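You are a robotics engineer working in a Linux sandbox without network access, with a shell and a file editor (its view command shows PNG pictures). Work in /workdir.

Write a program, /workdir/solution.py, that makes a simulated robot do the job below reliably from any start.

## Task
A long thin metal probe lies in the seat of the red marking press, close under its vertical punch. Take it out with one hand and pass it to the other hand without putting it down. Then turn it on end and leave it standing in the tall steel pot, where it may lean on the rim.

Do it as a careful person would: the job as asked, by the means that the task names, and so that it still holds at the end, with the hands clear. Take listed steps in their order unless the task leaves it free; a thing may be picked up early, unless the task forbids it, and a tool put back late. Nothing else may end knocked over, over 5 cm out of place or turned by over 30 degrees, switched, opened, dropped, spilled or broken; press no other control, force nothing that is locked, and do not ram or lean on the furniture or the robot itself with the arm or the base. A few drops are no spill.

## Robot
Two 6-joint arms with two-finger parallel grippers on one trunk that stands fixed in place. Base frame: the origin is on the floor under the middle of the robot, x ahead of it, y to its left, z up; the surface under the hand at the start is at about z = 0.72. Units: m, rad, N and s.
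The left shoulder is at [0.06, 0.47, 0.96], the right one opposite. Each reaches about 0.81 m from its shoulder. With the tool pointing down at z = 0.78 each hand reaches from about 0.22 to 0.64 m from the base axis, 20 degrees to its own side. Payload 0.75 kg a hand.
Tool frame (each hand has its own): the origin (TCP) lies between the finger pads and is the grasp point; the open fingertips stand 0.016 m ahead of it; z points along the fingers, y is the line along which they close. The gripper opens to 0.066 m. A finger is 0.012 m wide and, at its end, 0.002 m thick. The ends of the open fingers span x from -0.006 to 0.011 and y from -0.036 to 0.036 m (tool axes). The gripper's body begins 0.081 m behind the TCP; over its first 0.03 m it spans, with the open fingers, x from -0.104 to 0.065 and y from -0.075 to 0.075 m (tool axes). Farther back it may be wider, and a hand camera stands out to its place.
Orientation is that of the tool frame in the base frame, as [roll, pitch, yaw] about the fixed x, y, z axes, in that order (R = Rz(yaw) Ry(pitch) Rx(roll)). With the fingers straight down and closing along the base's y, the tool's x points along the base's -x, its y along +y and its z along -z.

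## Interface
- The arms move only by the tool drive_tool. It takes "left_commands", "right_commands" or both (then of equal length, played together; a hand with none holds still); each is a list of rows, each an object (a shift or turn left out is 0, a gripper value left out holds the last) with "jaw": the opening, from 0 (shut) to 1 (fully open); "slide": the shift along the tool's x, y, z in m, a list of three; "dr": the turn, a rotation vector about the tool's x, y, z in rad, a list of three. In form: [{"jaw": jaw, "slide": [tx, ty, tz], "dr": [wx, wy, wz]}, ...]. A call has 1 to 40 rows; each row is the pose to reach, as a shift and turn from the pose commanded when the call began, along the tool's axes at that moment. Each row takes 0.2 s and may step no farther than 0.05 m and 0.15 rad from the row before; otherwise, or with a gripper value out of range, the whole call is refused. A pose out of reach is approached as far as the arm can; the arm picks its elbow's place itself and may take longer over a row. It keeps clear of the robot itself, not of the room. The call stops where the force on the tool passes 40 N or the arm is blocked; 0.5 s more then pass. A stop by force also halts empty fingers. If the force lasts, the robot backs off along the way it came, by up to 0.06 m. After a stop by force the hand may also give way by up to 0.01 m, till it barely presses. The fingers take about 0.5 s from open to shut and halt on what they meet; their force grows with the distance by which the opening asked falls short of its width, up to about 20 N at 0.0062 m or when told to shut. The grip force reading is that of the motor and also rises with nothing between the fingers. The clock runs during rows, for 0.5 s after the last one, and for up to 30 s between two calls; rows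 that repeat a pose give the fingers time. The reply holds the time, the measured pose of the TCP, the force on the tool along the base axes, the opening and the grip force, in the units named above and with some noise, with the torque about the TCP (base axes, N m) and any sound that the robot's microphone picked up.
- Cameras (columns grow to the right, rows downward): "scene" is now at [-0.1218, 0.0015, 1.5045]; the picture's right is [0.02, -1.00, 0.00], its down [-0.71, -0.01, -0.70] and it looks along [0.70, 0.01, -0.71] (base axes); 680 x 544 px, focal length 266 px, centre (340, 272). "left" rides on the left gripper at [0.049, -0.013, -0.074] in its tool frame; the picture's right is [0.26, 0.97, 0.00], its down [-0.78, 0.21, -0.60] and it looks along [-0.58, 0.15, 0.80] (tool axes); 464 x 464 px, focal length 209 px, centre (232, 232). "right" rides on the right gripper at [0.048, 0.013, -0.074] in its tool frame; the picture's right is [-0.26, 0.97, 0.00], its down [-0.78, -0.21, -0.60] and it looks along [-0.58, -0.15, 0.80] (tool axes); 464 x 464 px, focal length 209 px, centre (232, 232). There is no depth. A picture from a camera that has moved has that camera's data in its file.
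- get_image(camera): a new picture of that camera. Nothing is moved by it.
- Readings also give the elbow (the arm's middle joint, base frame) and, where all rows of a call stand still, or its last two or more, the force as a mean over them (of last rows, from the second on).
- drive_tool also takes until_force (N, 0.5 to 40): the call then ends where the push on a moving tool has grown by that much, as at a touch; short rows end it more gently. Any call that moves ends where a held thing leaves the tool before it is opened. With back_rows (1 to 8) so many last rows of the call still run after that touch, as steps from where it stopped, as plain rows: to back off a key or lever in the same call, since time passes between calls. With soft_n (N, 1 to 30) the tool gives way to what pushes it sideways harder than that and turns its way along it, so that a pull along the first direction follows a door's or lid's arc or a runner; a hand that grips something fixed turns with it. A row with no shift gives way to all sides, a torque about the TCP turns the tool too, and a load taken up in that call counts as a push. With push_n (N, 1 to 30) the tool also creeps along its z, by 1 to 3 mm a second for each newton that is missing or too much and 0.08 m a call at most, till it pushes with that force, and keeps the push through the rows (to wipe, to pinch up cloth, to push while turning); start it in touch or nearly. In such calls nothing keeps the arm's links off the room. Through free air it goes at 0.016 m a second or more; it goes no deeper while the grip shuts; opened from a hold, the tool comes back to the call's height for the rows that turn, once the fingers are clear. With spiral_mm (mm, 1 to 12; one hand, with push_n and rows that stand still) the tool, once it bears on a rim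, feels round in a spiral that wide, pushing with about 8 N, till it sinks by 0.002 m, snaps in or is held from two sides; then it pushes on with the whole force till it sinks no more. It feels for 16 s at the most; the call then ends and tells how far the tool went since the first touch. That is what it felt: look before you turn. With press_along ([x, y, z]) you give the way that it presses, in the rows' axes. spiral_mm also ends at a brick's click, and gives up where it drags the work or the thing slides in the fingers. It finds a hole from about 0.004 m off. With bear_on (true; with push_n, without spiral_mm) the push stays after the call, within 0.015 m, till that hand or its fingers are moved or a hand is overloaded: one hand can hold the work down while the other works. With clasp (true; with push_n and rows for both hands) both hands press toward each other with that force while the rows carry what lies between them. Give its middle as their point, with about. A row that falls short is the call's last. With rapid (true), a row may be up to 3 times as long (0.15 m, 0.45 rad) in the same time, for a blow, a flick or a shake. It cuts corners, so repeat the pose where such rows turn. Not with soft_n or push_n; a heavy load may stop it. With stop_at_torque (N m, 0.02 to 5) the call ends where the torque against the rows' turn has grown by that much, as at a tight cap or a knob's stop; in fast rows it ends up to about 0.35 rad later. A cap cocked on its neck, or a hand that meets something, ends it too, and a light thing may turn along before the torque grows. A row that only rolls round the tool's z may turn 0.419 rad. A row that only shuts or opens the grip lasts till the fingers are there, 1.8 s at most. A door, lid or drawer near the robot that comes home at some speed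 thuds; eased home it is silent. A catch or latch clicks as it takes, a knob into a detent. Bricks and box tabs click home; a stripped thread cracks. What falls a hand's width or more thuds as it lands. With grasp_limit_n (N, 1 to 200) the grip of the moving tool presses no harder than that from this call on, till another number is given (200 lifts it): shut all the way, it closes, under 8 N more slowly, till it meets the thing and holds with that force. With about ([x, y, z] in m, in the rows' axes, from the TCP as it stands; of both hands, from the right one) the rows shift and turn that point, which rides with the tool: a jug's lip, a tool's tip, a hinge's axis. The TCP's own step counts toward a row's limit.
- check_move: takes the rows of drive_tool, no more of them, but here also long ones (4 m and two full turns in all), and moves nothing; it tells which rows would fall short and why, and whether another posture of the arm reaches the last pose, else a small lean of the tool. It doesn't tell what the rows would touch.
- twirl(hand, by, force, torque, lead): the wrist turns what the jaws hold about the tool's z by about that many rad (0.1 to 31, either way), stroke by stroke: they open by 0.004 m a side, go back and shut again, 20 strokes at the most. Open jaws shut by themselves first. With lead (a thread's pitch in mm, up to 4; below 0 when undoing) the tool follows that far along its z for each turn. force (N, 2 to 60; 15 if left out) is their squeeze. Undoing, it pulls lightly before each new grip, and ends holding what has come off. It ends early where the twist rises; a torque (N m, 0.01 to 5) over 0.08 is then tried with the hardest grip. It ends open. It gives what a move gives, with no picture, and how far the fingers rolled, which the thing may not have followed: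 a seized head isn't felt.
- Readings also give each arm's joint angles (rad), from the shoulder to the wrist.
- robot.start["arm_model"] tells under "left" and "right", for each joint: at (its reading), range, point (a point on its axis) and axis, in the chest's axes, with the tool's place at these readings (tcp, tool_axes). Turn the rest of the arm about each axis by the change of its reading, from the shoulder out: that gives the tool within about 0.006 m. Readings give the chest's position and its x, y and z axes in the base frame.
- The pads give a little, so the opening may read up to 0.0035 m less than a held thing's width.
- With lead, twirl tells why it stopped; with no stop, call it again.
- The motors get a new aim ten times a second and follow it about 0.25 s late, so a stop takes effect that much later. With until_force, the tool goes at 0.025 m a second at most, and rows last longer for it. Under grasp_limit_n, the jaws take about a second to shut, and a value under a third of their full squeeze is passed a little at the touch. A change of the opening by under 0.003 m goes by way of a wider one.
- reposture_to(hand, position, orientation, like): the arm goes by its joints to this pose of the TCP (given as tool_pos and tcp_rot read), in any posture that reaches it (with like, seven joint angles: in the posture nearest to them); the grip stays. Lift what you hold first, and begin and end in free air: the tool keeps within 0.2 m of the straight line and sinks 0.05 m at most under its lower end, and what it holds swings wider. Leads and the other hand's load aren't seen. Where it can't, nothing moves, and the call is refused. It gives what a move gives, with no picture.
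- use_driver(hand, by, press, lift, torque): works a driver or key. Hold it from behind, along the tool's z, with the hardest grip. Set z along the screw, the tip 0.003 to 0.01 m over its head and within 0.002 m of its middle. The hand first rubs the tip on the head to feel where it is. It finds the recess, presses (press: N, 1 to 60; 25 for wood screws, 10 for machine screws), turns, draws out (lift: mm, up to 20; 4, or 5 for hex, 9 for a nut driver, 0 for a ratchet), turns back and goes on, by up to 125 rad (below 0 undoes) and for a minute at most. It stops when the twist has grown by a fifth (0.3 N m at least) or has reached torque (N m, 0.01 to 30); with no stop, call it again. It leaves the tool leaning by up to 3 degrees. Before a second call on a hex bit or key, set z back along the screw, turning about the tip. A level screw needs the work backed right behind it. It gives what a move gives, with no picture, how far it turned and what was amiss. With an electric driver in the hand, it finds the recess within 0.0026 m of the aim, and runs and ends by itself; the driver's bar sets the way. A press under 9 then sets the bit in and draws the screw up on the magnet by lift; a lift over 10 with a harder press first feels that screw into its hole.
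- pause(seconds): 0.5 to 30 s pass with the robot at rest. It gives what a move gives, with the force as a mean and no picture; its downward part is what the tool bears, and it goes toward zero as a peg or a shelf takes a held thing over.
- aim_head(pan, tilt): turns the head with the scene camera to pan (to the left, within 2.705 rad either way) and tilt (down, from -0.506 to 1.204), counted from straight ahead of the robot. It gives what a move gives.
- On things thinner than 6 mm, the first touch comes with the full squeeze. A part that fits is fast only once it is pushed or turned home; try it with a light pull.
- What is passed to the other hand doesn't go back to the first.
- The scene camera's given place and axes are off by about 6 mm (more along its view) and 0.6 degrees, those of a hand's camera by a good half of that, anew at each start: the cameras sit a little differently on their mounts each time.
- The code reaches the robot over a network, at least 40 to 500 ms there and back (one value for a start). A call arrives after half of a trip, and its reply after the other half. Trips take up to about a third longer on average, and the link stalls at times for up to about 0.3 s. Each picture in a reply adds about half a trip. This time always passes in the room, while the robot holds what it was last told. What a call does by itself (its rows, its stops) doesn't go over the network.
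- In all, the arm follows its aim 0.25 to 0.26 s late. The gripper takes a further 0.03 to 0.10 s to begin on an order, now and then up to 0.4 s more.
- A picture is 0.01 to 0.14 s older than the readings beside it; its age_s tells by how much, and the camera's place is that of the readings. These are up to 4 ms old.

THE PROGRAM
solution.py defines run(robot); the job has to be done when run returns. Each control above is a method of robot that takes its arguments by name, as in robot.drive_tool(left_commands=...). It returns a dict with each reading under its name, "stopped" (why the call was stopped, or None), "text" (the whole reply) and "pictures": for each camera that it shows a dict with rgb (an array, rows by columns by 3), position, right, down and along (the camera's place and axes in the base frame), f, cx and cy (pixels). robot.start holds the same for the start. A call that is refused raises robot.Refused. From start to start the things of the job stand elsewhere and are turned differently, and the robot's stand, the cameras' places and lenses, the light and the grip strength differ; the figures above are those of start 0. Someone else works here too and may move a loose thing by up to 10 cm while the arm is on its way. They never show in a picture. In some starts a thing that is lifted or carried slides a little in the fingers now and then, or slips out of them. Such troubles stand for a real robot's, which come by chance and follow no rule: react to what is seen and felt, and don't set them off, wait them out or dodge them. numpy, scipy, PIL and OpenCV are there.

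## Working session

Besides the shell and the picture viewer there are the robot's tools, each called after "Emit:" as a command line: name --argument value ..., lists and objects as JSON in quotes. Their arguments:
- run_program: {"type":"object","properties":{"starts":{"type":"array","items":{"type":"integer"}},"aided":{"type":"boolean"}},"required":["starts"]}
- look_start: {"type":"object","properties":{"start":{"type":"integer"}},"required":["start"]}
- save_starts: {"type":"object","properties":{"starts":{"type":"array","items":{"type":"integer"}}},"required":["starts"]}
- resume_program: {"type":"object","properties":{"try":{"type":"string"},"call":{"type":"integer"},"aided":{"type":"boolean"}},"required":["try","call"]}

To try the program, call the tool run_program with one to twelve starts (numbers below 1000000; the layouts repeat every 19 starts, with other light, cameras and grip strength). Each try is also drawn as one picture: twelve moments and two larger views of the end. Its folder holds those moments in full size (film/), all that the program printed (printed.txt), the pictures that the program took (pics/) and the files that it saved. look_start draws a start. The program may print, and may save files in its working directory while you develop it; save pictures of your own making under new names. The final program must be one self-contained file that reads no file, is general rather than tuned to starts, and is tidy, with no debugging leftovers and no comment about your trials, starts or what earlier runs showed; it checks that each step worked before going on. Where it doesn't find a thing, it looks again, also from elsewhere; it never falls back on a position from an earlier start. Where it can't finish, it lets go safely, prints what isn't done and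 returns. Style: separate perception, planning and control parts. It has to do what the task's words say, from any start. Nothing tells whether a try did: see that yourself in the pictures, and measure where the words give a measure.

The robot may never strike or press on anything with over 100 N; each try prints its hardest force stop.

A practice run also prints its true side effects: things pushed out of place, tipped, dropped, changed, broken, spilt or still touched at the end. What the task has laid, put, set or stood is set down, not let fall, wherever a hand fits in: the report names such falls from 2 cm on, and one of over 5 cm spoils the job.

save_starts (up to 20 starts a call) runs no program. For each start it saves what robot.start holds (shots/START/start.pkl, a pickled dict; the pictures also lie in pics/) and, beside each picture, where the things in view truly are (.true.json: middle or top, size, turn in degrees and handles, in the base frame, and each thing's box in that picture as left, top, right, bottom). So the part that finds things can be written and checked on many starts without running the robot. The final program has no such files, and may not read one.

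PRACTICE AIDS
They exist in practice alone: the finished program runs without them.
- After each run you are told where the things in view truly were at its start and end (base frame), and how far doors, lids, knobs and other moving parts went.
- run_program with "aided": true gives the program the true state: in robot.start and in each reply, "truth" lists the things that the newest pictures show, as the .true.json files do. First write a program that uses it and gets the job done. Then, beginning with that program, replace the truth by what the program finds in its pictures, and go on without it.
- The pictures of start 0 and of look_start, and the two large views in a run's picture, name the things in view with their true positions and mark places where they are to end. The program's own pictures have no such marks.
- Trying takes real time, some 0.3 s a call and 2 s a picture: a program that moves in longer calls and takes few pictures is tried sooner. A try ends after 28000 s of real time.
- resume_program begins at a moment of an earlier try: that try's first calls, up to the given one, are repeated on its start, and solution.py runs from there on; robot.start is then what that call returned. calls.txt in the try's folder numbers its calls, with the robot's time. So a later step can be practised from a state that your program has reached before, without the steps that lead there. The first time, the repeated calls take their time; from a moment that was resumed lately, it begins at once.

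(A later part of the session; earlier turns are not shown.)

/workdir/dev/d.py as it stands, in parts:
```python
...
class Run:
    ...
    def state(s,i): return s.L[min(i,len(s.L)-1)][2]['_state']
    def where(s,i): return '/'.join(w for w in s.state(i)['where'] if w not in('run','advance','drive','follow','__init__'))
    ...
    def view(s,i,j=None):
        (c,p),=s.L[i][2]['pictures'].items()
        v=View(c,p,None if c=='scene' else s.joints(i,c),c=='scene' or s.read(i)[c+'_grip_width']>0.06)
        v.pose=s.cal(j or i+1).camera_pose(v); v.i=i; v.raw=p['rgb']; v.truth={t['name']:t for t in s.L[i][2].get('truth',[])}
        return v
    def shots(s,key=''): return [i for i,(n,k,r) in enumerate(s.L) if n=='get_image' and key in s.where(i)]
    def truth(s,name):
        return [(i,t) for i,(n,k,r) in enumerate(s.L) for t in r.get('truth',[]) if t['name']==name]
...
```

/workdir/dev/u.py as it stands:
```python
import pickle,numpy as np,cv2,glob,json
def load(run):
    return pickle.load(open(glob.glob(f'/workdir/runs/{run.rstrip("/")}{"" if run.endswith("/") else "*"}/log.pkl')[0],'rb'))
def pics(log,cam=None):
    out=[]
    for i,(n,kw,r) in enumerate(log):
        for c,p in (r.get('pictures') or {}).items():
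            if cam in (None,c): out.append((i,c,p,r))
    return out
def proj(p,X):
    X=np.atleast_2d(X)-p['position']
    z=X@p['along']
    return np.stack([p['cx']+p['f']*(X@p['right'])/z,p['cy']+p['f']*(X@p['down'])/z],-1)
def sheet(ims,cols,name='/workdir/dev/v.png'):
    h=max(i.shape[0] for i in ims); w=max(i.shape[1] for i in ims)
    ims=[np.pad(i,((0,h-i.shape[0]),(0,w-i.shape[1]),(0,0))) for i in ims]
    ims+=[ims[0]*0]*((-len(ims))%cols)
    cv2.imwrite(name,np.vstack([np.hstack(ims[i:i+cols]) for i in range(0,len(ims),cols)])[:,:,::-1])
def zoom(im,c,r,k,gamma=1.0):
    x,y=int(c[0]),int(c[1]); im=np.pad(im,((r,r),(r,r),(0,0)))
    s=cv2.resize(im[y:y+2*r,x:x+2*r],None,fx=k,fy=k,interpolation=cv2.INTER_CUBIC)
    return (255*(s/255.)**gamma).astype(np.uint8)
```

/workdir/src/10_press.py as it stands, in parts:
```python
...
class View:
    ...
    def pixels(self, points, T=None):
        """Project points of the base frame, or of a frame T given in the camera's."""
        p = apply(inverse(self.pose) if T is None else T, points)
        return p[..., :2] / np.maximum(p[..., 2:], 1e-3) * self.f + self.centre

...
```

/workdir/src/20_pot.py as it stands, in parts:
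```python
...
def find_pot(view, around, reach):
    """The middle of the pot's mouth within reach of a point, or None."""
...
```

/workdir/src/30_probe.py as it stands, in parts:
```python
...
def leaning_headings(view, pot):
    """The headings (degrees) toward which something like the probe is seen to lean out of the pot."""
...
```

Emit:
run_program --starts '[0,1,3,4,6,13]' --aided true

```text
start 0: the program ran to its end; ended at 116 s after 57 calls; force stops 0; side effects: blank was dropped, not set down; picture: runs/010_start0/film.png
truly, at the start (base frame, m): metal probe middle [0.63, -0.185, 0.762], turned -90.0 degrees; steel pot middle [0.477, 0.102, 0.775], turned -72.0 degrees; press lever middle [0.634, -0.219, 1.01], turned to -0.0 degrees (shut 0.0, open 85.0); press ram middle [0.63, -0.185, 0.892], slid to -0.0 (shut 0.0, open 0.038); lid middle [0.665, 0.018, 0.863], turned -90.0 degrees; oil bottle middle [0.665, 0.018, 0.794], turned -90.0 degrees
truly, at the end (base frame, m): metal probe middle [0.396, 0.018, 0.722], turned -109.0 degrees; steel pot middle [0.477, 0.102, 0.775], turned -72.0 degrees; spanner middle [0.335, 0.675, 0.725], turned -90.0 degrees; chip brush middle [0.483, 0.51, 0.727], turned -84.0 degrees; oilstone middle [0.56, 0.55, 0.731], turned -95.0 degrees
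truly, parts that move: press lever turns from 0 (shut) to 85 (open) degrees: -0 at the start, -0 to -0 on the way, -0 at the end; press ram slides from 0 (shut) to 38 (open) mm: -0 at the start, -0 to -0 on the way, -0 at the end; left bench drawer slides from 0 (shut) to 340 (open) mm: 0 at the start, 0 to 0 on the way, 0 at the end; spindle speed dial turns from 0 (shut) to 120 (open) degrees: 60 at the start, 60 to 60 on the way, 60 at the end; emergency stop slides from 0 (shut) to 8 (open) mm: 0 at the start, 0 to 0 on the way, 0 at the end; probe feed button slides from 0 (shut) to 4 (open) mm: -0 at the start, -0 to -0 on the way, -0 at the end; clamp valve turns from 0 (shut) to 60 (open) degrees: 0 at the start, 0 to 0 on the way, 0 at the end; spindle stop button slides from 0 (shut) to 4 (open) mm: -0 at the start, -0 to -0 on the way, -0 at the end
STAGED ('left', 'bring_over_pot', 1, 0.6)
Setback: the probe slipped out of the left hand.
Done: the probe stands in the pot.

start 1: the program ran to its end; ended at 226 s after 104 calls; force stops 0; side effects: none; picture: runs/010_start1/film.png
truly, at the start (base frame, m): metal probe middle [0.63, -0.385, 0.762], turned -90.0 degrees; steel pot middle [0.37, 0.3, 0.775], turned -80.0 degrees; lid middle [0.665, 0.094, 0.863], turned -90.0 degrees; chip brush middle [0.483, 0.31, 0.727], turned -84.0 degrees; oil bottle middle [0.665, 0.094, 0.794], turned -90.0 degrees; press lever middle [0.634, -0.419, 1.01], turned to -0.0 degrees (shut 0.0, open 85.0); collet middle [0.65, 0.164, 0.738], turned -90.0 degrees; press ram middle [0.63, -0.385, 0.892], slid to -0.0 (shut 0.0, open 0.038); oilstone middle [0.56, 0.35, 0.731], turned -95.0 degrees; left bench drawer middle [0.332, 0.277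, 0.603], slid to 0.0 (shut 0.0, open 0.34); collet middle [0.65, 0.271, 0.741], turned -90.0 degrees
truly, at the end (base frame, m): metal probe middle [0.352, 0.293, 0.815], turned 28.0 degrees; steel pot middle [0.37, 0.3, 0.775], turned -80.0 degrees; steel cup middle [0.285, 0.675, 0.745], turned -90.0 degrees; spanner middle [0.335, 0.475, 0.725], turned -90.0 degrees; press lever middle [0.634, -0.419, 1.01], turned to -0.0 degrees (shut 0.0, open 85.0); press ram middle [0.63, -0.385, 0.892], slid to -0.0 (shut 0.0, open 0.038); probe rest middle [0.595, 0.62, 0.736], turned -90.0 degrees
truly, parts that move: press lever turns from 0 (shut) to 85 (open) degrees: -0 at the start, -0 to -0 on the way, -0 at the end; press ram slides from 0 (shut) to 38 (open) mm: -0 at the start, -0 to -0 on the way, -0 at the end; left bench drawer slides from 0 (shut) to 340 (open) mm: 0 at the start, 0 to 0 on the way, 0 at the end; spindle start button slides from 0 (shut) to 4 (open) mm: -0 at the start, -0 to -0 on the way, -0 at the end; spindle stop button slides from 0 (shut) to 4 (open) mm: -0 at the start, -0 to -0 on the way, -0 at the end; emergency stop slides from 0 (shut) to 8 (open) mm: 0 at the start, 0 to 0 on the way, 0 at the end; spindle speed dial turns from 0 (shut) to 120 (open) degrees: 60 at the start, 60 to 60 on the way, 60 at the end; probe feed button slides from 0 (shut) to 4 (open) mm: -0 at the start, -0 to -0 on the way, -0 at the end
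STAGED ('right', 'offer', 1, 0.3)
Setback: the probe slipped out of the right hand.
Done: the probe stands in the pot.

start 3: the program ran to its end; ended at 265 s after 125 calls; force stops 0; side effects: none; picture: runs/010_start3/film.png
truly, at the start (base frame, m): metal probe middle [0.668, -0.223, 0.762], turned -135.0 degrees; steel pot middle [0.709, 0.216, 0.775], turned -74.0 degrees
truly, at the end (base frame, m): metal probe middle [0.691, 0.224, 0.815], turned -18.0 degrees; steel pot middle [0.709, 0.216, 0.775], turned -74.0 degrees
truly, parts that move: press lever turns from 0 (shut) to 85 (open) degrees: -0 at the start, -0 to -0 on the way, -0 at the end; press ram slides from 0 (shut) to 38 (open) mm: -0 at the start, -0 to -0 on the way, -0 at the end; right bench drawer slides from 0 (shut) to 340 (open) mm: 0 at the start, 0 to 0 on the way, 0 at the end; air supply valve turns from 0 (shut) to 90 (open) degrees: 90 at the start, 90 to 90 on the way, 90 at the end; pressure knob turns from 0 (shut) to 180 (open) degrees: 90 at the start, 90 to 90 on the way, 90 at the end; clamp valve turns from 0 (shut) to 60 (open) degrees: 0 at the start, 0 to 0 on the way, 0 at the end; probe feed button slides from 0 (shut) to 4 (open) mm: -0 at the start, -0 to -0 on the way, -0 at the end; left bench drawer slides from 0 (shut) to 340 (open) mm: 0 at the start, 0 to 0 on the way, 0 at the end
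STAGED ('right', 'take_out', 3, 0.5)
Setback: the probe slipped out of the right hand.
Setback: the right hand missed the probe.
Done: the probe stands in the pot.

start 4: the program ran to its end; ended at 499 s after 249 calls; force stops 0; side effects: blank was dropped, not set down; picture: runs/010_start4/film.png
truly, at the start (base frame, m): metal probe middle [0.58, -0.435, 0.762], turned -90.0 degrees; steel pot middle [0.34, 0.171, 0.775], turned 31.0 degrees; lid middle [0.615, 0.04, 0.863], turned -90.0 degrees; press lever middle [0.584, -0.469, 1.01], turned to -0.0 degrees (shut 0.0, open 85.0); oil bottle middle [0.615, 0.04, 0.794], turned -90.0 degrees; chip brush middle [0.433, 0.26, 0.727], turned -84.0 degrees; press ram middle [0.58, -0.435, 0.892], slid to -0.0 (shut 0.0, open 0.038); collet middle [0.6, 0.11, 0.738], turned -90.0 degrees; collet middle [0.6, 0.217, 0.741], turned -90.0 degrees; oilstone middle [0.51, 0.3, 0.731], turned -95.0 degrees; emergency stop middle [0.725, 0.035, 0.824], slid to 0.0 (shut 0.0, open 0.008); collet middle [0.6, 0.253, 0.741], turned -90.0 degrees; collet rack middle [0.6, 0.235, 0.731], turned -90.0 degrees; spindle stop button middle [0.72, 0.095, 0.804], slid to -0.0 (shut 0.0, open 0.004); spindle start button middle [0.72, 0.145, 0.804], slid to -0.0 (shut 0.0, open 0.004); spindle speed dial middle [0.722, -0.04, 0.807], turned to 60.0 degrees (shut 0.0, open 120.0)
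truly, at the end (base frame, m): metal probe middle [0.348, 0.399, 0.722], turned -105.0 degrees; steel pot middle [0.34, 0.171, 0.775], turned 31.0 degrees; press lever middle [0.584, -0.469, 1.01], turned to -0.0 degrees (shut 0.0, open 85.0); steel cup middle [0.235, 0.625, 0.745], turned -90.0 degrees; press ram middle [0.58, -0.435, 0.892], slid to -0.0 (shut 0.0, open 0.038); spanner middle [0.285, 0.425, 0.725], turned -90.0 degrees; probe rest middle [0.545, 0.57, 0.736], turned -90.0 degrees
truly, parts that move: press lever turns from 0 (shut) to 85 (open) degrees: -0 at the start, -0 to -0 on the way, -0 at the end; press ram slides from 0 (shut) to 38 (open) mm: -0 at the start, -0 to -0 on the way, -0 at the end; emergency stop slides from 0 (shut) to 8 (open) mm: 0 at the start, 0 to 0 on the way, 0 at the end; spindle stop button slides from 0 (shut) to 4 (open) mm: -0 at the start, -0 to -0 on the way, -0 at the end; spindle start button slides from 0 (shut) to 4 (open) mm: -0 at the start, -0 to -0 on the way, -0 at the end; spindle speed dial turns from 0 (shut) to 120 (open) degrees: 60 at the start, 60 to 60 on the way, 60 at the end; probe feed button slides from 0 (shut) to 4 (open) mm: -0 at the start, -0 to -0 on the way, -0 at the end; clamp valve turns from 0 (shut) to 60 (open) degrees: 0 at the start, 0 to 0 on the way, 0 at the end
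STAGED ('left', 'bring_over_pot', 2, 0.9)
Setback: the probe slipped out of the left hand.
Setback: the probe is not found.
Setback: the probe is not found.
Setback: the probe is not found.
Setback: the probe is not found.
Setback: the probe is not found.
Setback: the probe is not found.
Setback: the probe is not found.
Not done: standing it in the pot.

start 6: the program ran to its end; ended at 420 s after 203 calls; force stops 0; side effects: none; picture: runs/010_start6/film.png
truly, at the start (base frame, m): metal probe middle [0.668, -0.223, 0.762], turned -135.0 degrees; steel pot middle [0.697, 0.214, 0.775], turned -34.0 degrees
truly, at the end (base frame, m): metal probe middle [0.678, 0.219, 0.816], turned -14.0 degrees; steel pot middle [0.697, 0.214, 0.775], turned -34.0 degrees
truly, parts that move: press lever turns from 0 (shut) to 85 (open) degrees: -0 at the start, -0 to -0 on the way, -0 at the end; press ram slides from 0 (shut) to 38 (open) mm: -0 at the start, -0 to -0 on the way, -0 at the end; air supply valve turns from 0 (shut) to 90 (open) degrees: 90 at the start, 90 to 90 on the way, 90 at the end; right bench drawer slides from 0 (shut) to 340 (open) mm: 0 at the start, 0 to 0 on the way, 0 at the end; pressure knob turns from 0 (shut) to 180 (open) degrees: 90 at the start, 90 to 90 on the way, 90 at the end; clamp valve turns from 0 (shut) to 60 (open) degrees: 0 at the start, 0 to 0 on the way, 0 at the end; probe feed button slides from 0 (shut) to 4 (open) mm: -0 at the start, -0 to -0 on the way, -0 at the end
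STAGED ('right', 'offer', 1, 1.0)
Setback: the probe slipped out of the right hand.
Setback: the probe is not found.
Setback: the probe is not found.
Done: the probe stands in the pot.

start 13: the program ran to its end; ended at 232 s after 100 calls; force stops 0; side effects: none; picture: runs/010_start13/film.png
truly, at the start (base frame, m): metal probe middle [0.68, -0.235, 0.762], turned -90.0 degrees; steel pot middle [0.43, 0.202, 0.775], turned -28.0 degrees; lid middle [0.715, -0.013, 0.863], turned -90.0 degrees; right bench drawer middle [0.382, -0.038, 0.603], slid to 0.0 (shut 0.0, open 0.34)
truly, at the end (base frame, m): metal probe middle [0.449, 0.209, 0.816], turned -150.0 degrees; steel pot middle [0.43, 0.202, 0.775], turned -28.0 degrees; spanner middle [0.385, 0.625, 0.725], turned -90.0 degrees; steel cup middle [0.335, 0.825, 0.745], turned -90.0 degrees; chip brush middle [0.533, 0.46, 0.727], turned -84.0 degrees; oilstone middle [0.61, 0.5, 0.731], turned -95.0 degrees
truly, parts that move: right bench drawer slides from 0 (shut) to 340 (open) mm: 0 at the start, 0 to 0 on the way, 0 at the end; emergency stop slides from 0 (shut) to 8 (open) mm: 0 at the start, 0 to 0 on the way, 0 at the end; spindle speed dial turns from 0 (shut) to 120 (open) degrees: 60 at the start, 60 to 60 on the way, 60 at the end; spindle stop button slides from 0 (shut) to 4 (open) mm: -0 at the start, -0 to -0 on the way, -0 at the end; press ram slides from 0 (shut) to 38 (open) mm: -0 at the start, -0 to -0 on the way, -0 at the end; press lever turns from 0 (shut) to 85 (open) degrees: -0 at the start, -0 to -0 on the way, -0 at the end; clamp valve turns from 0 (shut) to 60 (open) degrees: 0 at the start, 0 to 0 on the way, 0 at the end; probe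 feed button slides from 0 (shut) to 4 (open) mm: -0 at the start, -0 to -0 on the way, -0 at the end
STAGED ('left', 'bring_over_pot', 1, 0.1)
Setback: the probe slipped out of the left hand.
Done: the probe stands in the pot.
```

```bash
cd /workdir/dev && cat > t31.py <<'E'
from d import *
def true_probe(t):
    a=np.radians(t['yaw']); d=np.array([np.cos(a),np.sin(a),0]); return np.array(t['centre'])+np.outer((-.5,.5),d*0.199)
if __name__=='__main__':
  ims=[]
  R=Run('010_start0')
  for i in R.shots('check_standing'):
    v=R.view(i); pot=find_pot(v,R.state(i)['pot'],0.1); print(i,pot,sorted(leaning_headings(v,pot))); ims.append(v.raw)
  ims+=[ims[0]*0]*(4-len(ims))
  for name in '010_start4','010_start6':
    R=Run(name); S=R.shots('find_fallen'); print(name,[(i,R.where(i).split('/')[2:-1],list(R.L[i][2]['pictures'])) for i in S[:14]])
    for i in S[:4]:
        v=R.view(i); im=v.raw.copy(); t=[t for j,t in R.truth('metal probe') if j>=i][0]; print(i,t['centre'],t['yaw'])
        for p in v.pixels(true_probe(t)): cv2.circle(im,tuple(p.round().astype(int).tolist()),6,(0,255,0),1)
        if v.camera=='scene': c=v.pixels(np.array(t['centre'])); im=zoom(im,c,116,2)
        ims.append(im)
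  sheet(ims,4)
E
python t31.py
```

```text
54 [0.473 0.113 0.83 ] [112, 120, 128]
56 [0.472 0.11  0.83 ] [120]
010_start4 [(67, [], ['scene']), (70, ['looks_at'], ['left']), (72, ['looks_at'], ['left']), (74, ['looks_at'], ['left']), (76, ['looks_at'], ['left']), (78, ['looks_at'], ['left']), (93, [], ['scene']), (96, ['looks_at'], ['left']), (98, ['looks_at'], ['left']), (100, ['looks_at'], ['left']), (102, ['looks_at'], ['left']), (104, ['looks_at'], ['left']), (106, ['looks_at'], ['left']), (121, [], ['scene'])]
67 [0.348, 0.399, 0.722] -105.0
70 [0.348, 0.399, 0.722] -105.0
72 [0.348, 0.399, 0.722] -105.0
74 [0.348, 0.399, 0.722] -105.0
010_start6 [(52, [], ['scene']), (55, ['looks_at'], ['right']), (57, ['looks_at'], ['right']), (59, ['looks_at'], ['right']), (61, ['looks_at'], ['right']), (63, ['looks_at'], ['right']), (65, ['looks_at'], ['right']), (67, ['looks_at'], ['right']), (69, ['looks_at'], ['right']), (71, ['looks_at'], ['right']), (73, ['looks_at'], ['right']), (76, ['looks_at'], ['right']), (79, ['looks_at'], ['right']), (82, ['looks_at'], ['right'])]
52 [0.509, -0.008, 0.722] -89.0
55 [0.509, -0.008, 0.722] -89.0
57 [0.509, -0.008, 0.722] -89.0
59 [0.509, -0.008, 0.722] -89.0
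```

View /workdir/dev/v.png

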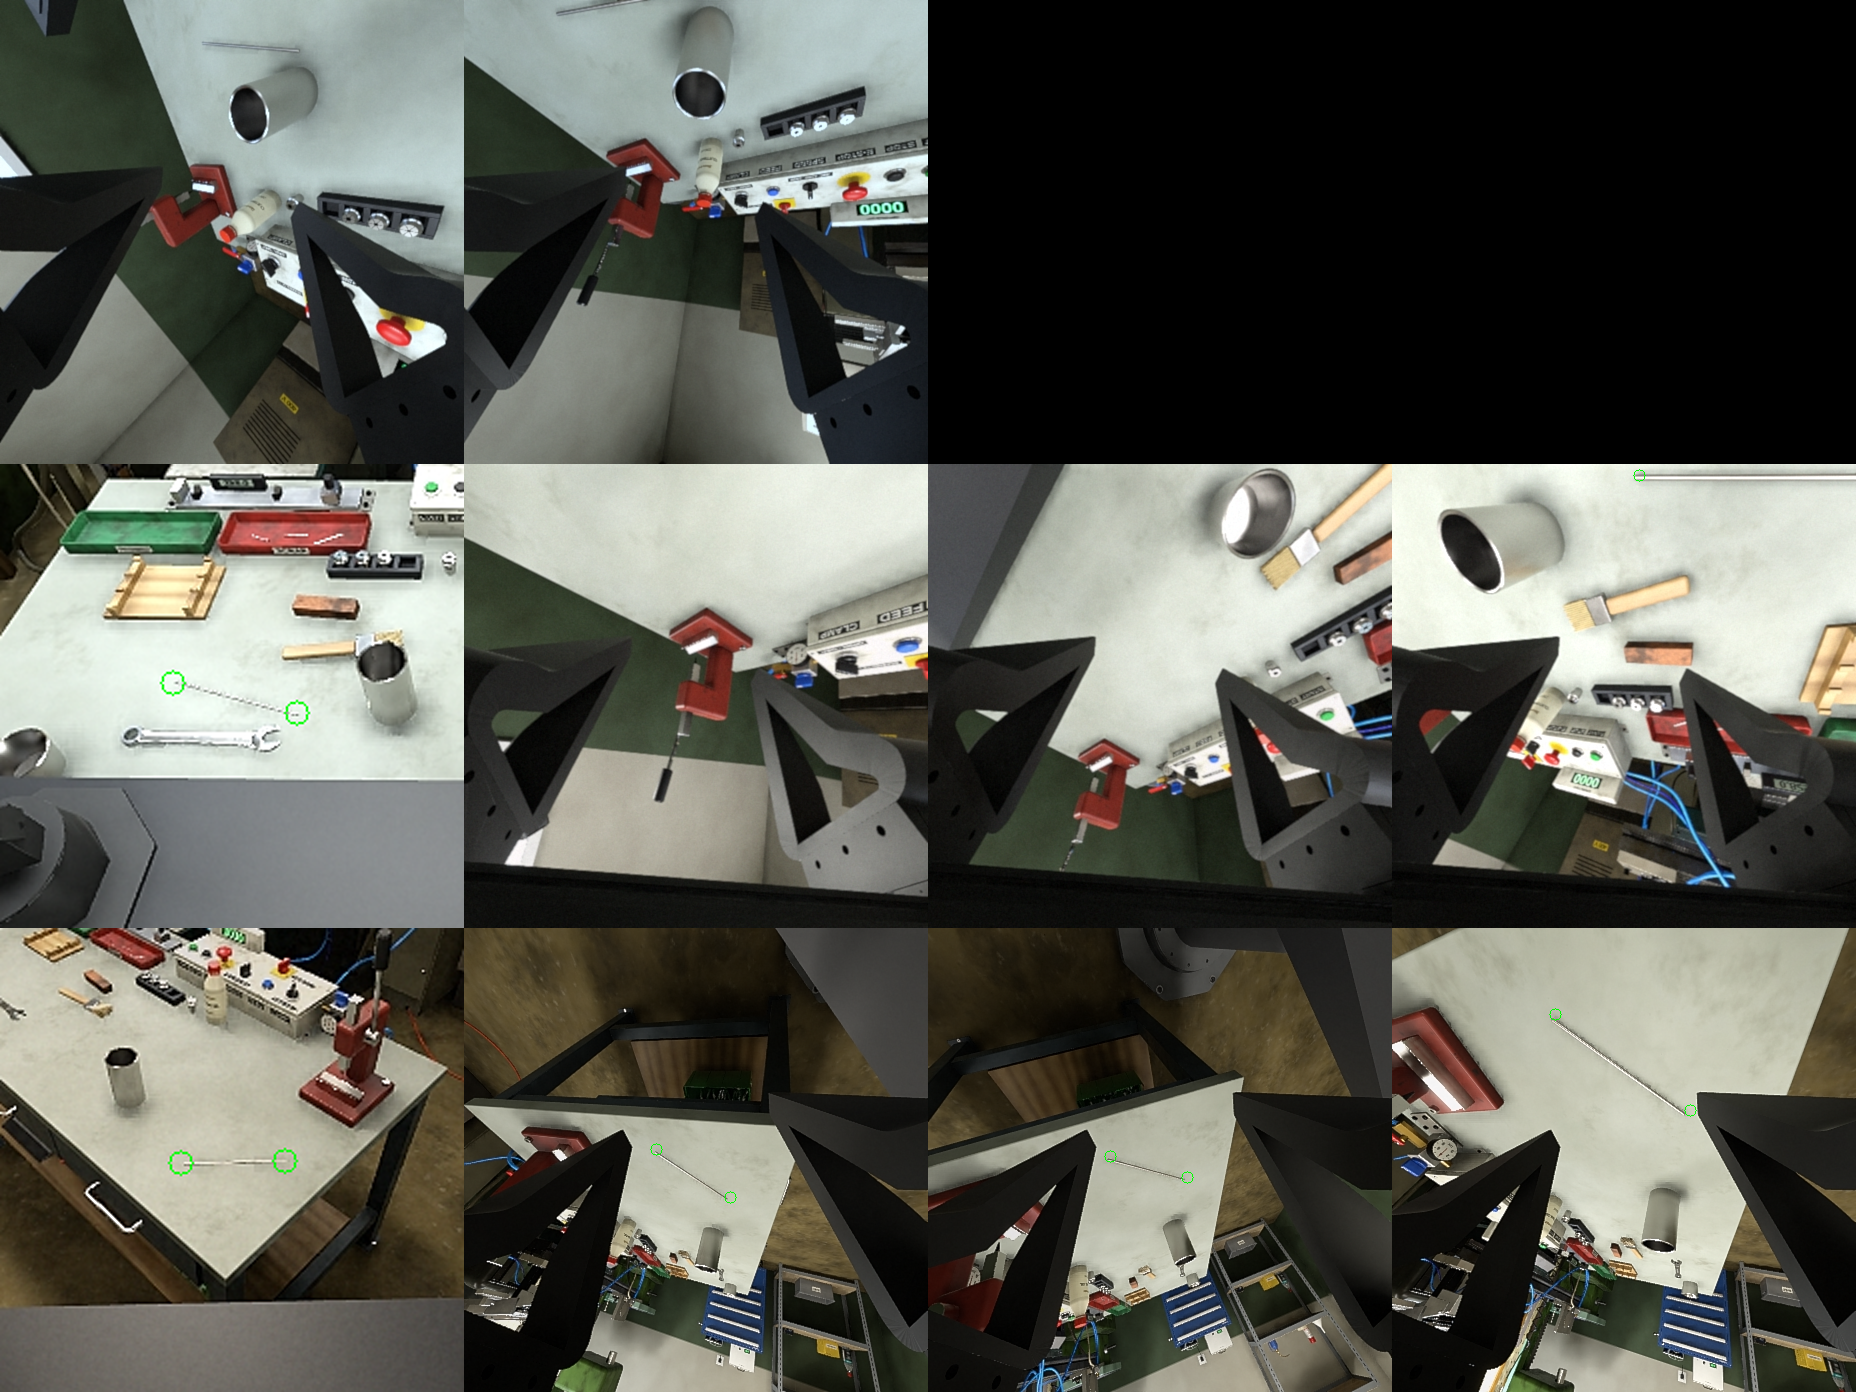

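```bash
cd /workdir && ls && wc -l src/*.py && cat src/00_head.py src/10_press.py
```

```text
build.sh
dev
pics
runs
shots
solution.py
src
start0
  141 src/00_head.py
  323 src/10_press.py
   64 src/20_pot.py
  156 src/30_probe.py
  225 src/40_plan.py
  149 src/50_arm.py
  340 src/60_job.py
 1398 total
"""Take the probe out of the marking press, pass it from hand to hand, and stand it in the pot."""
import itertools

import cv2
import numpy as np
from scipy import ndimage
from scipy.optimize import least_squares
from scipy.spatial.transform import Rotation

BENCH_Z = 0.72
UP = np.array([0.0, 0.0, 1.0])


# ======================================================================================
# Geometry
# ======================================================================================

def unit(v):
    v = np.asarray(v, float)
    return v / np.linalg.norm(v, axis=-1, keepdims=True)


def rot(vector):
    return cv2.Rodrigues(np.asarray(vector, float))[0]


def rotvec(R):
    return Rotation.from_matrix(R).as_rotvec()


def pose(R=np.eye(3), p=(0, 0, 0)):
    T = np.eye(4)
    T[:3, :3], T[:3, 3] = R, p
    return T


def inverse(T):
    return pose(T[:3, :3].T, -T[:3, :3].T @ T[:3, 3])


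def apply(T, points):
    return np.asarray(points) @ T[:3, :3].T + T[:3, 3]


def shifted(T, shift):
    return pose(T[:3, :3], T[:3, 3] + shift)


def step_pose(step):
    """The pose given by a rotation vector and a shift."""
    return pose(rot(step[:3]), step[3:])


def pose_step(T):
    return np.r_[rotvec(T[:3, :3]), T[:3, 3]]


def frame(z, x_hint):
    z = unit(z)
    x = unit(np.asarray(x_hint) - z * np.dot(x_hint, z))
    return np.column_stack([x, np.cross(z, x), z])


def angle_about(axis, a, b):
    """The turn about the axis that takes direction a toward direction b."""
    return np.arctan2(axis @ np.cross(a, b), a @ b - (a @ axis) * (b @ axis))


def between(A, B, shift, turn):
    """Poses on the straight way from A to B, in steps of at most this shift and turn."""
    way, arc = B[:3, 3] - A[:3, 3], rotvec(B[:3, :3] @ A[:3, :3].T)
    count = int(max(np.linalg.norm(way) / shift, np.linalg.norm(arc) / turn)) + 1
    return [pose(rot(arc * t) @ A[:3, :3], A[:3, 3] + way * t) for t in np.arange(1, count + 1) / count]


def read_pose(readings, hand):
    return pose(Rotation.from_euler("xyz", readings[hand + "_tcp_rot"]).as_matrix(), readings[hand + "_tool_pos"])


class Kinematics:
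    """One arm's six joints as screw axes in the base frame."""

    JOINTS = [0, 1, 3, 4, 5, 6]

    def __init__(self, start, hand):
        model = {key: np.array(value) for key, value in start["arm_model"][hand].items()}
        chest = pose(np.array(start["chest axes"]).T, start["chest position"])
        self.at, self.range = model["at"][self.JOINTS], model["range"][self.JOINTS]
        self.points = apply(chest, model["point"][self.JOINTS])
        self.axes = unit(model["axis"][self.JOINTS] @ chest[:3, :3].T)
        self.tool = chest @ pose(rot(rotvec(model["tool_axes"].T)), model["tcp"])
        self.shoulder = self.points[1]

    def forward(self, q):
        T = np.eye(4)
        for axis, point, turn in zip(self.axes, self.points, q - self.at):
            R = rot(axis * turn)
            T = T @ pose(R, point - R @ point)
        return T @ self.tool

    def solve(self, T):
        """The joints for a tool pose, with the elbow up and the wrist bent forward, or None."""
        axes = self.axes
        upper, fore = self.points[2] - self.shoulder, self.points[4] - self.points[2]
        wrist = apply(T @ inverse(self.tool), self.points[4]) - self.shoulder
        cosine = (wrist @ wrist - upper @ upper - fore @ fore) / (
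            2 * np.linalg.norm(upper) * np.linalg.norm(fore))
        if abs(cosine) > 1:
            return None
        waist = angle_about(axes[0], upper + fore, wrist)
        elbow = np.arccos(cosine) - angle_about(axes[2], upper, fore)
        lift = angle_about(axes[1], upper + rot(axes[2] * elbow) @ fore, rot(-axes[0] * waist) @ wrist)
        arm = rot(axes[0] * waist) @ rot(axes[1] * lift) @ rot(axes[2] * elbow)
        hand = arm.T @ T[:3, :3] @ self.tool[:3, :3].T
        pointing = hand @ axes[5]
        along = np.sign(axes[3] @ fore) * np.sign(axes[5] @ self.tool[:3, 2])
        bend = np.arccos(np.clip(along * axes[3] @ pointing, -1, 1)) - self.at[4]
        roll = angle_about(axes[3], rot(axes[4] * bend) @ axes[5], pointing)
        twist = angle_about(axes[5], axes[4], (rot(axes[3] * roll) @ rot(axes[4] * bend)).T @ hand @ axes[4])
        q = self.at + [waist, lift, elbow, roll, bend, twist]
        return (q + np.pi) % (2 * np.pi) - np.pi

    def margin(self, q):
        """How far (rad) the joints are from their limits, a straight elbow and a straight wrist."""
        if q is None:
            return -1.0
        return min(np.min(q - self.range[:, 0]), np.min(self.range[:, 1] - q), q[2] - 0.3, q[4] - 0.25)

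    def ease(self, poses):
        """The least margin at any of these tool poses."""
        return min(self.margin(self.solve(T)) for T in poses)

    def path(self, start, end):
        """Joint angles on the straight way from start to end, one set for each row of a move."""
        poses = [self.forward(q) for q in np.linspace(start, end, 9)]
        steps = 8 * np.array([pose_step(inverse(A) @ B) for A, B in zip(poses, poses[1:])])
        turn, shift = (np.linalg.norm(part, axis=1).max() for part in (steps[:, :3], steps[:, 3:]))
        count = int(max(turn / 0.11, shift / 0.03, np.abs(end - start).max() / 0.15)) + 1
        return list(np.linspace(start, end, count + 1)[1:])


# ======================================================================================
# Perception
# ======================================================================================

class View:
    """A white-balanced picture and the pose of the camera that took it."""

    def __init__(self, camera, picture, joints=None, fingers_open=True):
        self.camera, self.joints = camera, joints
        rgb = picture["rgb"].astype(np.float32)
        grey = rgb.mean(2)
        neutral = (rgb.max(2) < 250) & (np.ptp(rgb, axis=2) < 0.3 * grey)
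        neutral &= grey >= np.percentile(grey[neutral], 70)
        cast = np.median(rgb[neutral], axis=0)
        self.rgb = rgb * (cast.mean() / cast)
        self.grey = self.rgb.mean(2)
        self.f = picture["f"]
        self.centre = np.array([picture["cx"], picture["cy"]]) - 0.5
        axes = np.column_stack([picture["right"], picture["down"], picture["along"]])
        self.read_pose = self.pose = pose(rot(rotvec(axes)), picture["position"])
        self.hidden = grown(filled(grey.shape, finger_outlines(self) if fingers_open else []), 9)

    @property
    def eye(self):
        return self.pose[:3, 3]

    def pixels(self, points, T=None):
        """Project points of the base frame, or of a frame T given in the camera's."""
        p = apply(inverse(self.pose) if T is None else T, points)
        return p[..., :2] / np.maximum(p[..., 2:], 1e-3) * self.f + self.centre

    def rays(self, pixels):
        p = (np.asarray(pixels, float) - self.centre) / self.f
        return unit(np.concatenate([p, np.ones_like(p[..., :1])], -1) @ self.pose[:3, :3].T)

    def at_height(self, pixels, z):
        rays = self.rays(pixels)
        return self.eye + rays * ((z - self.eye[2]) / rays[..., 2:])

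    def shows(self, pixels, border=1):
        return np.all((pixels >= border) & (pixels <= np.array(self.grey.shape[::-1]) - 1 - border), -1)


def sample(image, pixels):
    """Interpolated image values at an array of pixels of any shape."""
    flat = np.asarray(pixels, np.float32).reshape(-1, 2)
    padded = np.pad(flat, ((0, -len(flat) % 1024), (0, 0))).reshape(-1, 1024, 2)
    values = cv2.remap(image, padded, None, cv2.INTER_LINEAR, borderMode=cv2.BORDER_REPLICATE)
    return values.reshape(-1, *image.shape[2:])[:len(flat)].reshape(*np.shape(pixels)[:-1], *image.shape[2:])


def filled(shape, polygons):
    mask = np.zeros(shape, np.uint8)
    for polygon in polygons:
        cv2.fillPoly(mask, [np.clip(polygon * 16, -1e5, 1e5).round().astype(np.int32)], 1, shift=4)
    return mask


def grown(mask, pixels):
    return cv2.dilate(mask, cv2.getStructuringElement(cv2.MORPH_ELLIPSE, (2 * pixels + 1,) * 2))


# ---- The hand's own fingers

# Outlines of the open fingers in the right hand's picture; the left hand's picture is its mirror
# image. The second point of each is the tip's upper corner, whose place in the tool frame follows.
FINGER_OUTLINES = np.array([
    [(112, 237), (164, 207.5), (172.7, 224), (161, 283), (110, 464), (0, 464), (0, 290)],
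    [(361, 178), (302, 173), (303, 193.7), (331, 246), (440, 415), (464, 405), (464, 185)]])
FINGER_CORNERS = np.array([(0.0076, -0.0335, 0.016), (0.0076, 0.0335, 0.016)])


def finger_outlines(view):
    if view.camera == "scene":
        return []
    return FINGER_OUTLINES if view.camera == "right" else FINGER_OUTLINES * (-1, 1) + (2 * view.centre[0], 0)


def match_fingertip(bright, outline):
    """The contrast of the dark tip's three edges where they fit best, and its corner's pixel there."""
    ticks = np.arange(-18, 18.1, 0.5)
    moves = np.stack(np.meshgrid(ticks, ticks), -1).reshape(-1, 1, 2)
    contrasts = []
    for start, end in outline[[1, 0]], outline[[1, 2]], outline[[2, 3]]:
        along = unit(end - start)
        out = np.array([along[1], -along[0]])
        out *= np.sign(out @ (start - outline[:4].mean(0)))
        points = moves + start + np.outer(np.arange(2, min(np.linalg.norm(end - start), 24) - 1, 1.5), along)
        contrasts.append((sample(bright, points + out) - sample(bright, points - out)).mean(1))
    contrast = np.cbrt(np.prod(np.maximum(contrasts, 0), axis=0))
    return contrast.max(), outline[1] + moves[contrast.argmax(), 0]


class Fingertips:
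    """Where a hand's camera sees its open fingertips, which tells how it sits on its mount."""

    def __init__(self):
        self.brightest, self.matches, self.view = 0, [(0.0, None)] * 2, None

    @property
    def found(self):
        return all(contrast > 0.15 for contrast, _ in self.matches)

    def update(self, view):
        """Keep each tip's clearest sight: the fingers are dark in all pictures, their background in some."""
        bright = np.minimum(view.grey / np.percentile(view.grey, 90), 1)
        self.view, self.brightest = view, np.maximum(self.brightest, bright)
        for image in bright, self.brightest:
            self.matches = [max(best, match_fingertip(image, outline), key=lambda match: match[0])
                            for best, outline in zip(self.matches, finger_outlines(view))]

    def misfit(self, mount):
        corners = FINGER_CORNERS * (1, 1 if self.view.camera == "right" else -1, 1)
        return (self.view.pixels(corners, inverse(mount)) - [pixel for _, pixel in self.matches]).ravel()


# ---- The press

class Block:
    """A box with rounded edges."""

    def __init__(self, low, high, radius=0.0):
        self.low, self.high, self.radius = np.array(low), np.array(high), radius
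        self.corners = np.array(list(itertools.product(*zip(self.low + radius, self.high - radius))))

    def outline(self, view, T):
        """The straight pieces of the block's outline, as pairs of points on the block."""
        eye = inverse(T)[:3, 3]
        order = cv2.convexHull(view.pixels(self.corners, T).astype(np.float32), returnPoints=False)[:, 0]
        ends = np.stack([self.corners[order], self.corners[np.roll(order, -1)]], 1)
        normals = unit(np.cross(ends[:, 0] - eye, ends[:, 1] - eye))
        normals *= np.sign(np.sum(normals * (ends[:, 0] - self.corners.mean(0)), 1))[:, None]
        return ends + self.radius * normals[:, None]

    def polygon(self, view, T):
        return view.pixels(self.outline(view, T).reshape(-1, 3), T)

    def distance(self, points):
        return np.linalg.norm(points - np.clip(points, self.low, self.high), axis=-1)


# The press's frame: origin in the seat under the punch, x to its back, y along the seat, z up.
SEAT_HEIGHT = 0.042
RED_BLOCKS = [Block((-0.043, -0.069, -SEAT_HEIGHT), (0.110, 0.069, -0.019), 0.003),   # foot
              Block((0.047, -0.0215, -0.030), (0.105, 0.0215, 0.156), 0.010),         # column
              Block((-0.020, -0.0217, 0.095), (0.070, 0.0217, 0.156), 0.008)]         # head
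STEEL_BLOCKS = [Block((-0.014, -0.050, -0.019), (0.014, 0.050, 0.006)),               # seat
                Block((-0.009, -0.009, 0.050), (0.009, 0.009, 0.215)),                # ram
                Block((0.011, -0.042, 0.114), (0.039, -0.020, 0.142))]                # lever's hub
LEVER = Block((-0.025, -0.046, 0.140), (0.035, -0.022, 0.360))


def press_pose(x, y, z, yaw):
    return pose(rot(UP * yaw), (x, y, z))


def red_mask(view):
    rgb = cv2.GaussianBlur(view.rgb, (0, 0), 0.7)
    red, other = rgb[..., 0], rgb[..., 1:].max(2)
    return ((red - other) / (red + other + 6) > 0.21).astype(np.uint8)


def match_press(view, red, T, reach):
    """Slide the press's shape over the red mask: the overlap (1 at best) and the pose so turned."""
    pad = reach + 4
    shape = (red.shape[0] + 2 * pad, red.shape[1] + 2 * pad)
    body = filled(shape, [b.polygon(view, T) + pad for b in RED_BLOCKS])
    steel = filled(shape, [b.polygon(view, T) + pad for b in STEEL_BLOCKS])
    weight = (body * (1 - steel) - (grown(body, 4) - body).astype(np.float32))[reach:-reach, reach:-reach]
    x, y, w, h = cv2.boundingRect((weight != 0).astype(np.uint8))
    if (weight > 0).sum() < 100:
        return 0.0, T
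    around = np.pad(red, pad).astype(np.float32)[y:y + h + 2 * reach, x:x + w + 2 * reach]
    _, score, _, place = cv2.minMaxLoc(cv2.matchTemplate(around, weight[y:y + h, x:x + w], cv2.TM_CCORR))
    middle = np.array([x + w / 2, y + h / 2]) - 4
    before, after = view.rays([middle, middle + place - reach]) @ view.pose[:3, :3]
    return score / (weight > 0).sum(), pose(rot(np.cross(before, after))) @ T


def search_press(view):
    """The pose of the red patch that is most like the press, standing on the bench, or None."""
    red = red_mask(view)
    _, _, stats, middles = cv2.connectedComponentsWithStats(grown(red, 2))
    best, found = 0.55, None
    for area, middle in zip(stats[1:, cv2.CC_STAT_AREA], middles[1:]):
        if area < 200 or view.rays(middle)[2] > -0.2:
            continue
        spot = view.at_height(middle, BENCH_Z + 0.08)
        for yaw in np.radians(np.arange(-180, 180, 10)):
            guess = press_pose(*spot[:2], BENCH_Z + SEAT_HEIGHT, yaw) @ pose(p=(-0.04, 0, 0))
            score, T = match_press(view, red, inverse(view.pose) @ guess, 14)
            if score > best:
                place = view.at_height(view.pixels(np.zeros(3), T), guess[2, 3])
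                best, found = score, press_pose(*place, yaw)
    return found


def press_edges(view, red, T, reach):
    """Points of the press's outline, where each is seen, the outline's normals, and how many were tried."""
    blocks = RED_BLOCKS + STEEL_BLOCKS
    covers = [grown(filled(red.shape, [b.polygon(view, T)]), 2) for b in blocks]
    points, normals = [], []
    for index, block in enumerate(RED_BLOCKS):
        hidden = np.max([view.hidden] + covers[:index] + covers[index + 1:], axis=0)
        middle = view.pixels(block.corners, T).mean(0)
        for ends in block.outline(view, T):
            a, b = view.pixels(ends, T)
            count = min(int(np.linalg.norm(b - a) / 2) + 1, 100)
            along = ends[0] + np.outer((np.arange(count) + 0.5) / count, ends[1] - ends[0])
            pixels = view.pixels(along, T)
            along = along[view.shows(pixels, 4) & (sample(hidden, pixels) == 0)]
            normal = unit([b[1] - a[1], a[0] - b[0] + 1e-9])
            points += list(along)
            normals += [normal * np.sign(normal @ (a - middle))] * len(along)
    if not points:
        return np.zeros((0, 3)), np.zeros((0, 2)), np.zeros((0, 2)), 1
    points, normals = np.array(points), np.array(normals)
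    steps = np.arange(-reach - 3, reach + 3.1, 0.5)
    lines = view.pixels(points, T)[:, None] + steps[:, None] * normals[:, None]
    is_red = sample(red.astype(np.float32), lines) > 0.5
    runs = np.lib.stride_tricks.sliding_window_view(is_red, 9, axis=1)
    border = runs[..., :4].all(-1) & ~runs[..., 4:].any(-1)
    first = np.argmin(np.where(border, np.abs(steps[3:-5]), np.inf), axis=1)
    colours = sample(view.rgb, lines)[np.arange(len(points))[:, None], first[:, None] + np.arange(9)]
    change = colours[:, -1] - colours[:, 0]
    outside = np.einsum("ijk,ik->ij", colours - colours[:, :1], change) / (np.sum(change ** 2, 1)[:, None] + 1e-6)
    offsets = steps[first + 8] + 0.25 - 0.5 * np.clip(outside, 0, 1).sum(1)
    seen = view.pixels(points, T) + offsets[:, None] * normals
    hit = border.any(1)
    return points[hit], seen[hit], normals[hit], len(points)


def fit_press(view, guess):
    """The press's pose in the camera's frame and its covariance, from its outline, or None."""
    red = red_mask(view)
    expected = inverse(view.pose) @ guess
    sight = unit(apply(expected, (0.03, 0, 0.04)))
    _, start = max((match_press(view, red, pose(rot(sight * roll)) @ expected, 60)
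                    for roll in np.radians([-8, -4, 0, 4, 8])), key=lambda match: match[0])
    step = np.zeros(6)
    for reach in (10, 8, 6, 4, 3, 2):
        points, seen, normals, tried = press_edges(view, red, step_pose(step) @ start, reach)
        if len(points) < 25:
            return None

        def misfit(step):
            gaps = np.sum((view.pixels(points, step_pose(step) @ start) - seen) * normals, 1)
            return np.r_[gaps, step[:3] / 0.1, step[3:] / 0.03]

        fit = least_squares(misfit, step, loss="cauchy", f_scale=max(0.7, reach / 4), x_scale=[1] * 3 + [0.2] * 3)
        step = fit.x
    if np.sum(np.abs(fit.fun[:-6]) < 1.0) < 0.55 * tried:
        return None
    return step_pose(step) @ start, 2.0 ** 2 * np.linalg.inv(fit.jac.T @ fit.jac)


# ---- Self-calibration

class Calibration:
    """Finds the joints' zero errors and the press's place from all pictures of the press together."""

    JOINT_SPREAD = np.radians([1.5, 1.0, 1.0, 4.0, 2.5, 2.5])
    CAMERA_SPREAD = np.r_[np.radians([0.4] * 3), 0.003, 0.003, 0.004]
    POSTURE_SPREAD = np.r_[np.radians([0.45] * 3), [0.002] * 3]

    def __init__(self, kinematics, mounts):
        self.kinematics, self.mounts = kinematics, mounts
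        self.values = {"press": np.array([0, 0, BENCH_Z + SEAT_HEIGHT, 0]), "scene": np.zeros(6),
                       "left": np.zeros(12), "right": np.zeros(12)}
        self.fingertips = {hand: Fingertips() for hand in kinematics}
        self.sightings = []

    @property
    def press(self):
        return press_pose(*self.values["press"])

    def set_press(self, T):
        self.values["press"] = np.r_[T[:3, 3], np.arctan2(T[1, 0], T[0, 0])]
        self.sightings = []

    def offsets(self, hand):
        return self.values[hand][6:]

    def mount(self, hand):
        return self.mounts[hand] @ step_pose(self.values[hand][:6])

    def corrected(self, hand, joints, read):
        """The true pose of something that rides on the hand, from the pose that is read."""
        forward = self.kinematics[hand].forward
        return forward(joints + self.offsets(hand)) @ inverse(forward(joints)) @ read

    def camera_pose(self, view):
        T = view.read_pose @ step_pose(self.values[view.camera][:6])
        return T if view.camera == "scene" else self.corrected(view.camera, view.joints, T)

    def placed(self, view):
        view.pose = self.camera_pose(view)
        return view

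    def add(self, view, T, covariance):
        spread = self.POSTURE_SPREAD * (0.3 if view.camera == "scene" else 1)
        weight = np.linalg.cholesky(np.linalg.inv(covariance + np.diag(spread ** 2))).T
        self.sightings.append((view, T, weight))
        self.solve()

    def solve(self):
        cuts = np.cumsum([len(v) for v in self.values.values()])[:-1]

        def misfit(x):
            self.values = dict(zip(self.values, np.split(x, cuts)))
            terms = [weight @ pose_step(inverse(self.camera_pose(view)) @ self.press @ inverse(T))
                     for view, T, weight in self.sightings]
            terms += [[(self.values["press"][2] - BENCH_Z - SEAT_HEIGHT) / 0.002],
                      self.values["scene"] / (1.5 * self.CAMERA_SPREAD)]
            for hand in self.kinematics:
                terms += [self.values[hand][:6] / self.CAMERA_SPREAD, self.offsets(hand) / self.JOINT_SPREAD]
            terms += [tips.misfit(self.mount(hand)) / 0.7 for hand, tips in self.fingertips.items() if tips.found]
            return np.concatenate(terms)

        misfit(least_squares(misfit, np.concatenate(list(self.values.values())), loss="soft_l1", f_scale=2.0,
                             x_scale="jac", ftol=1e-5).x)
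```

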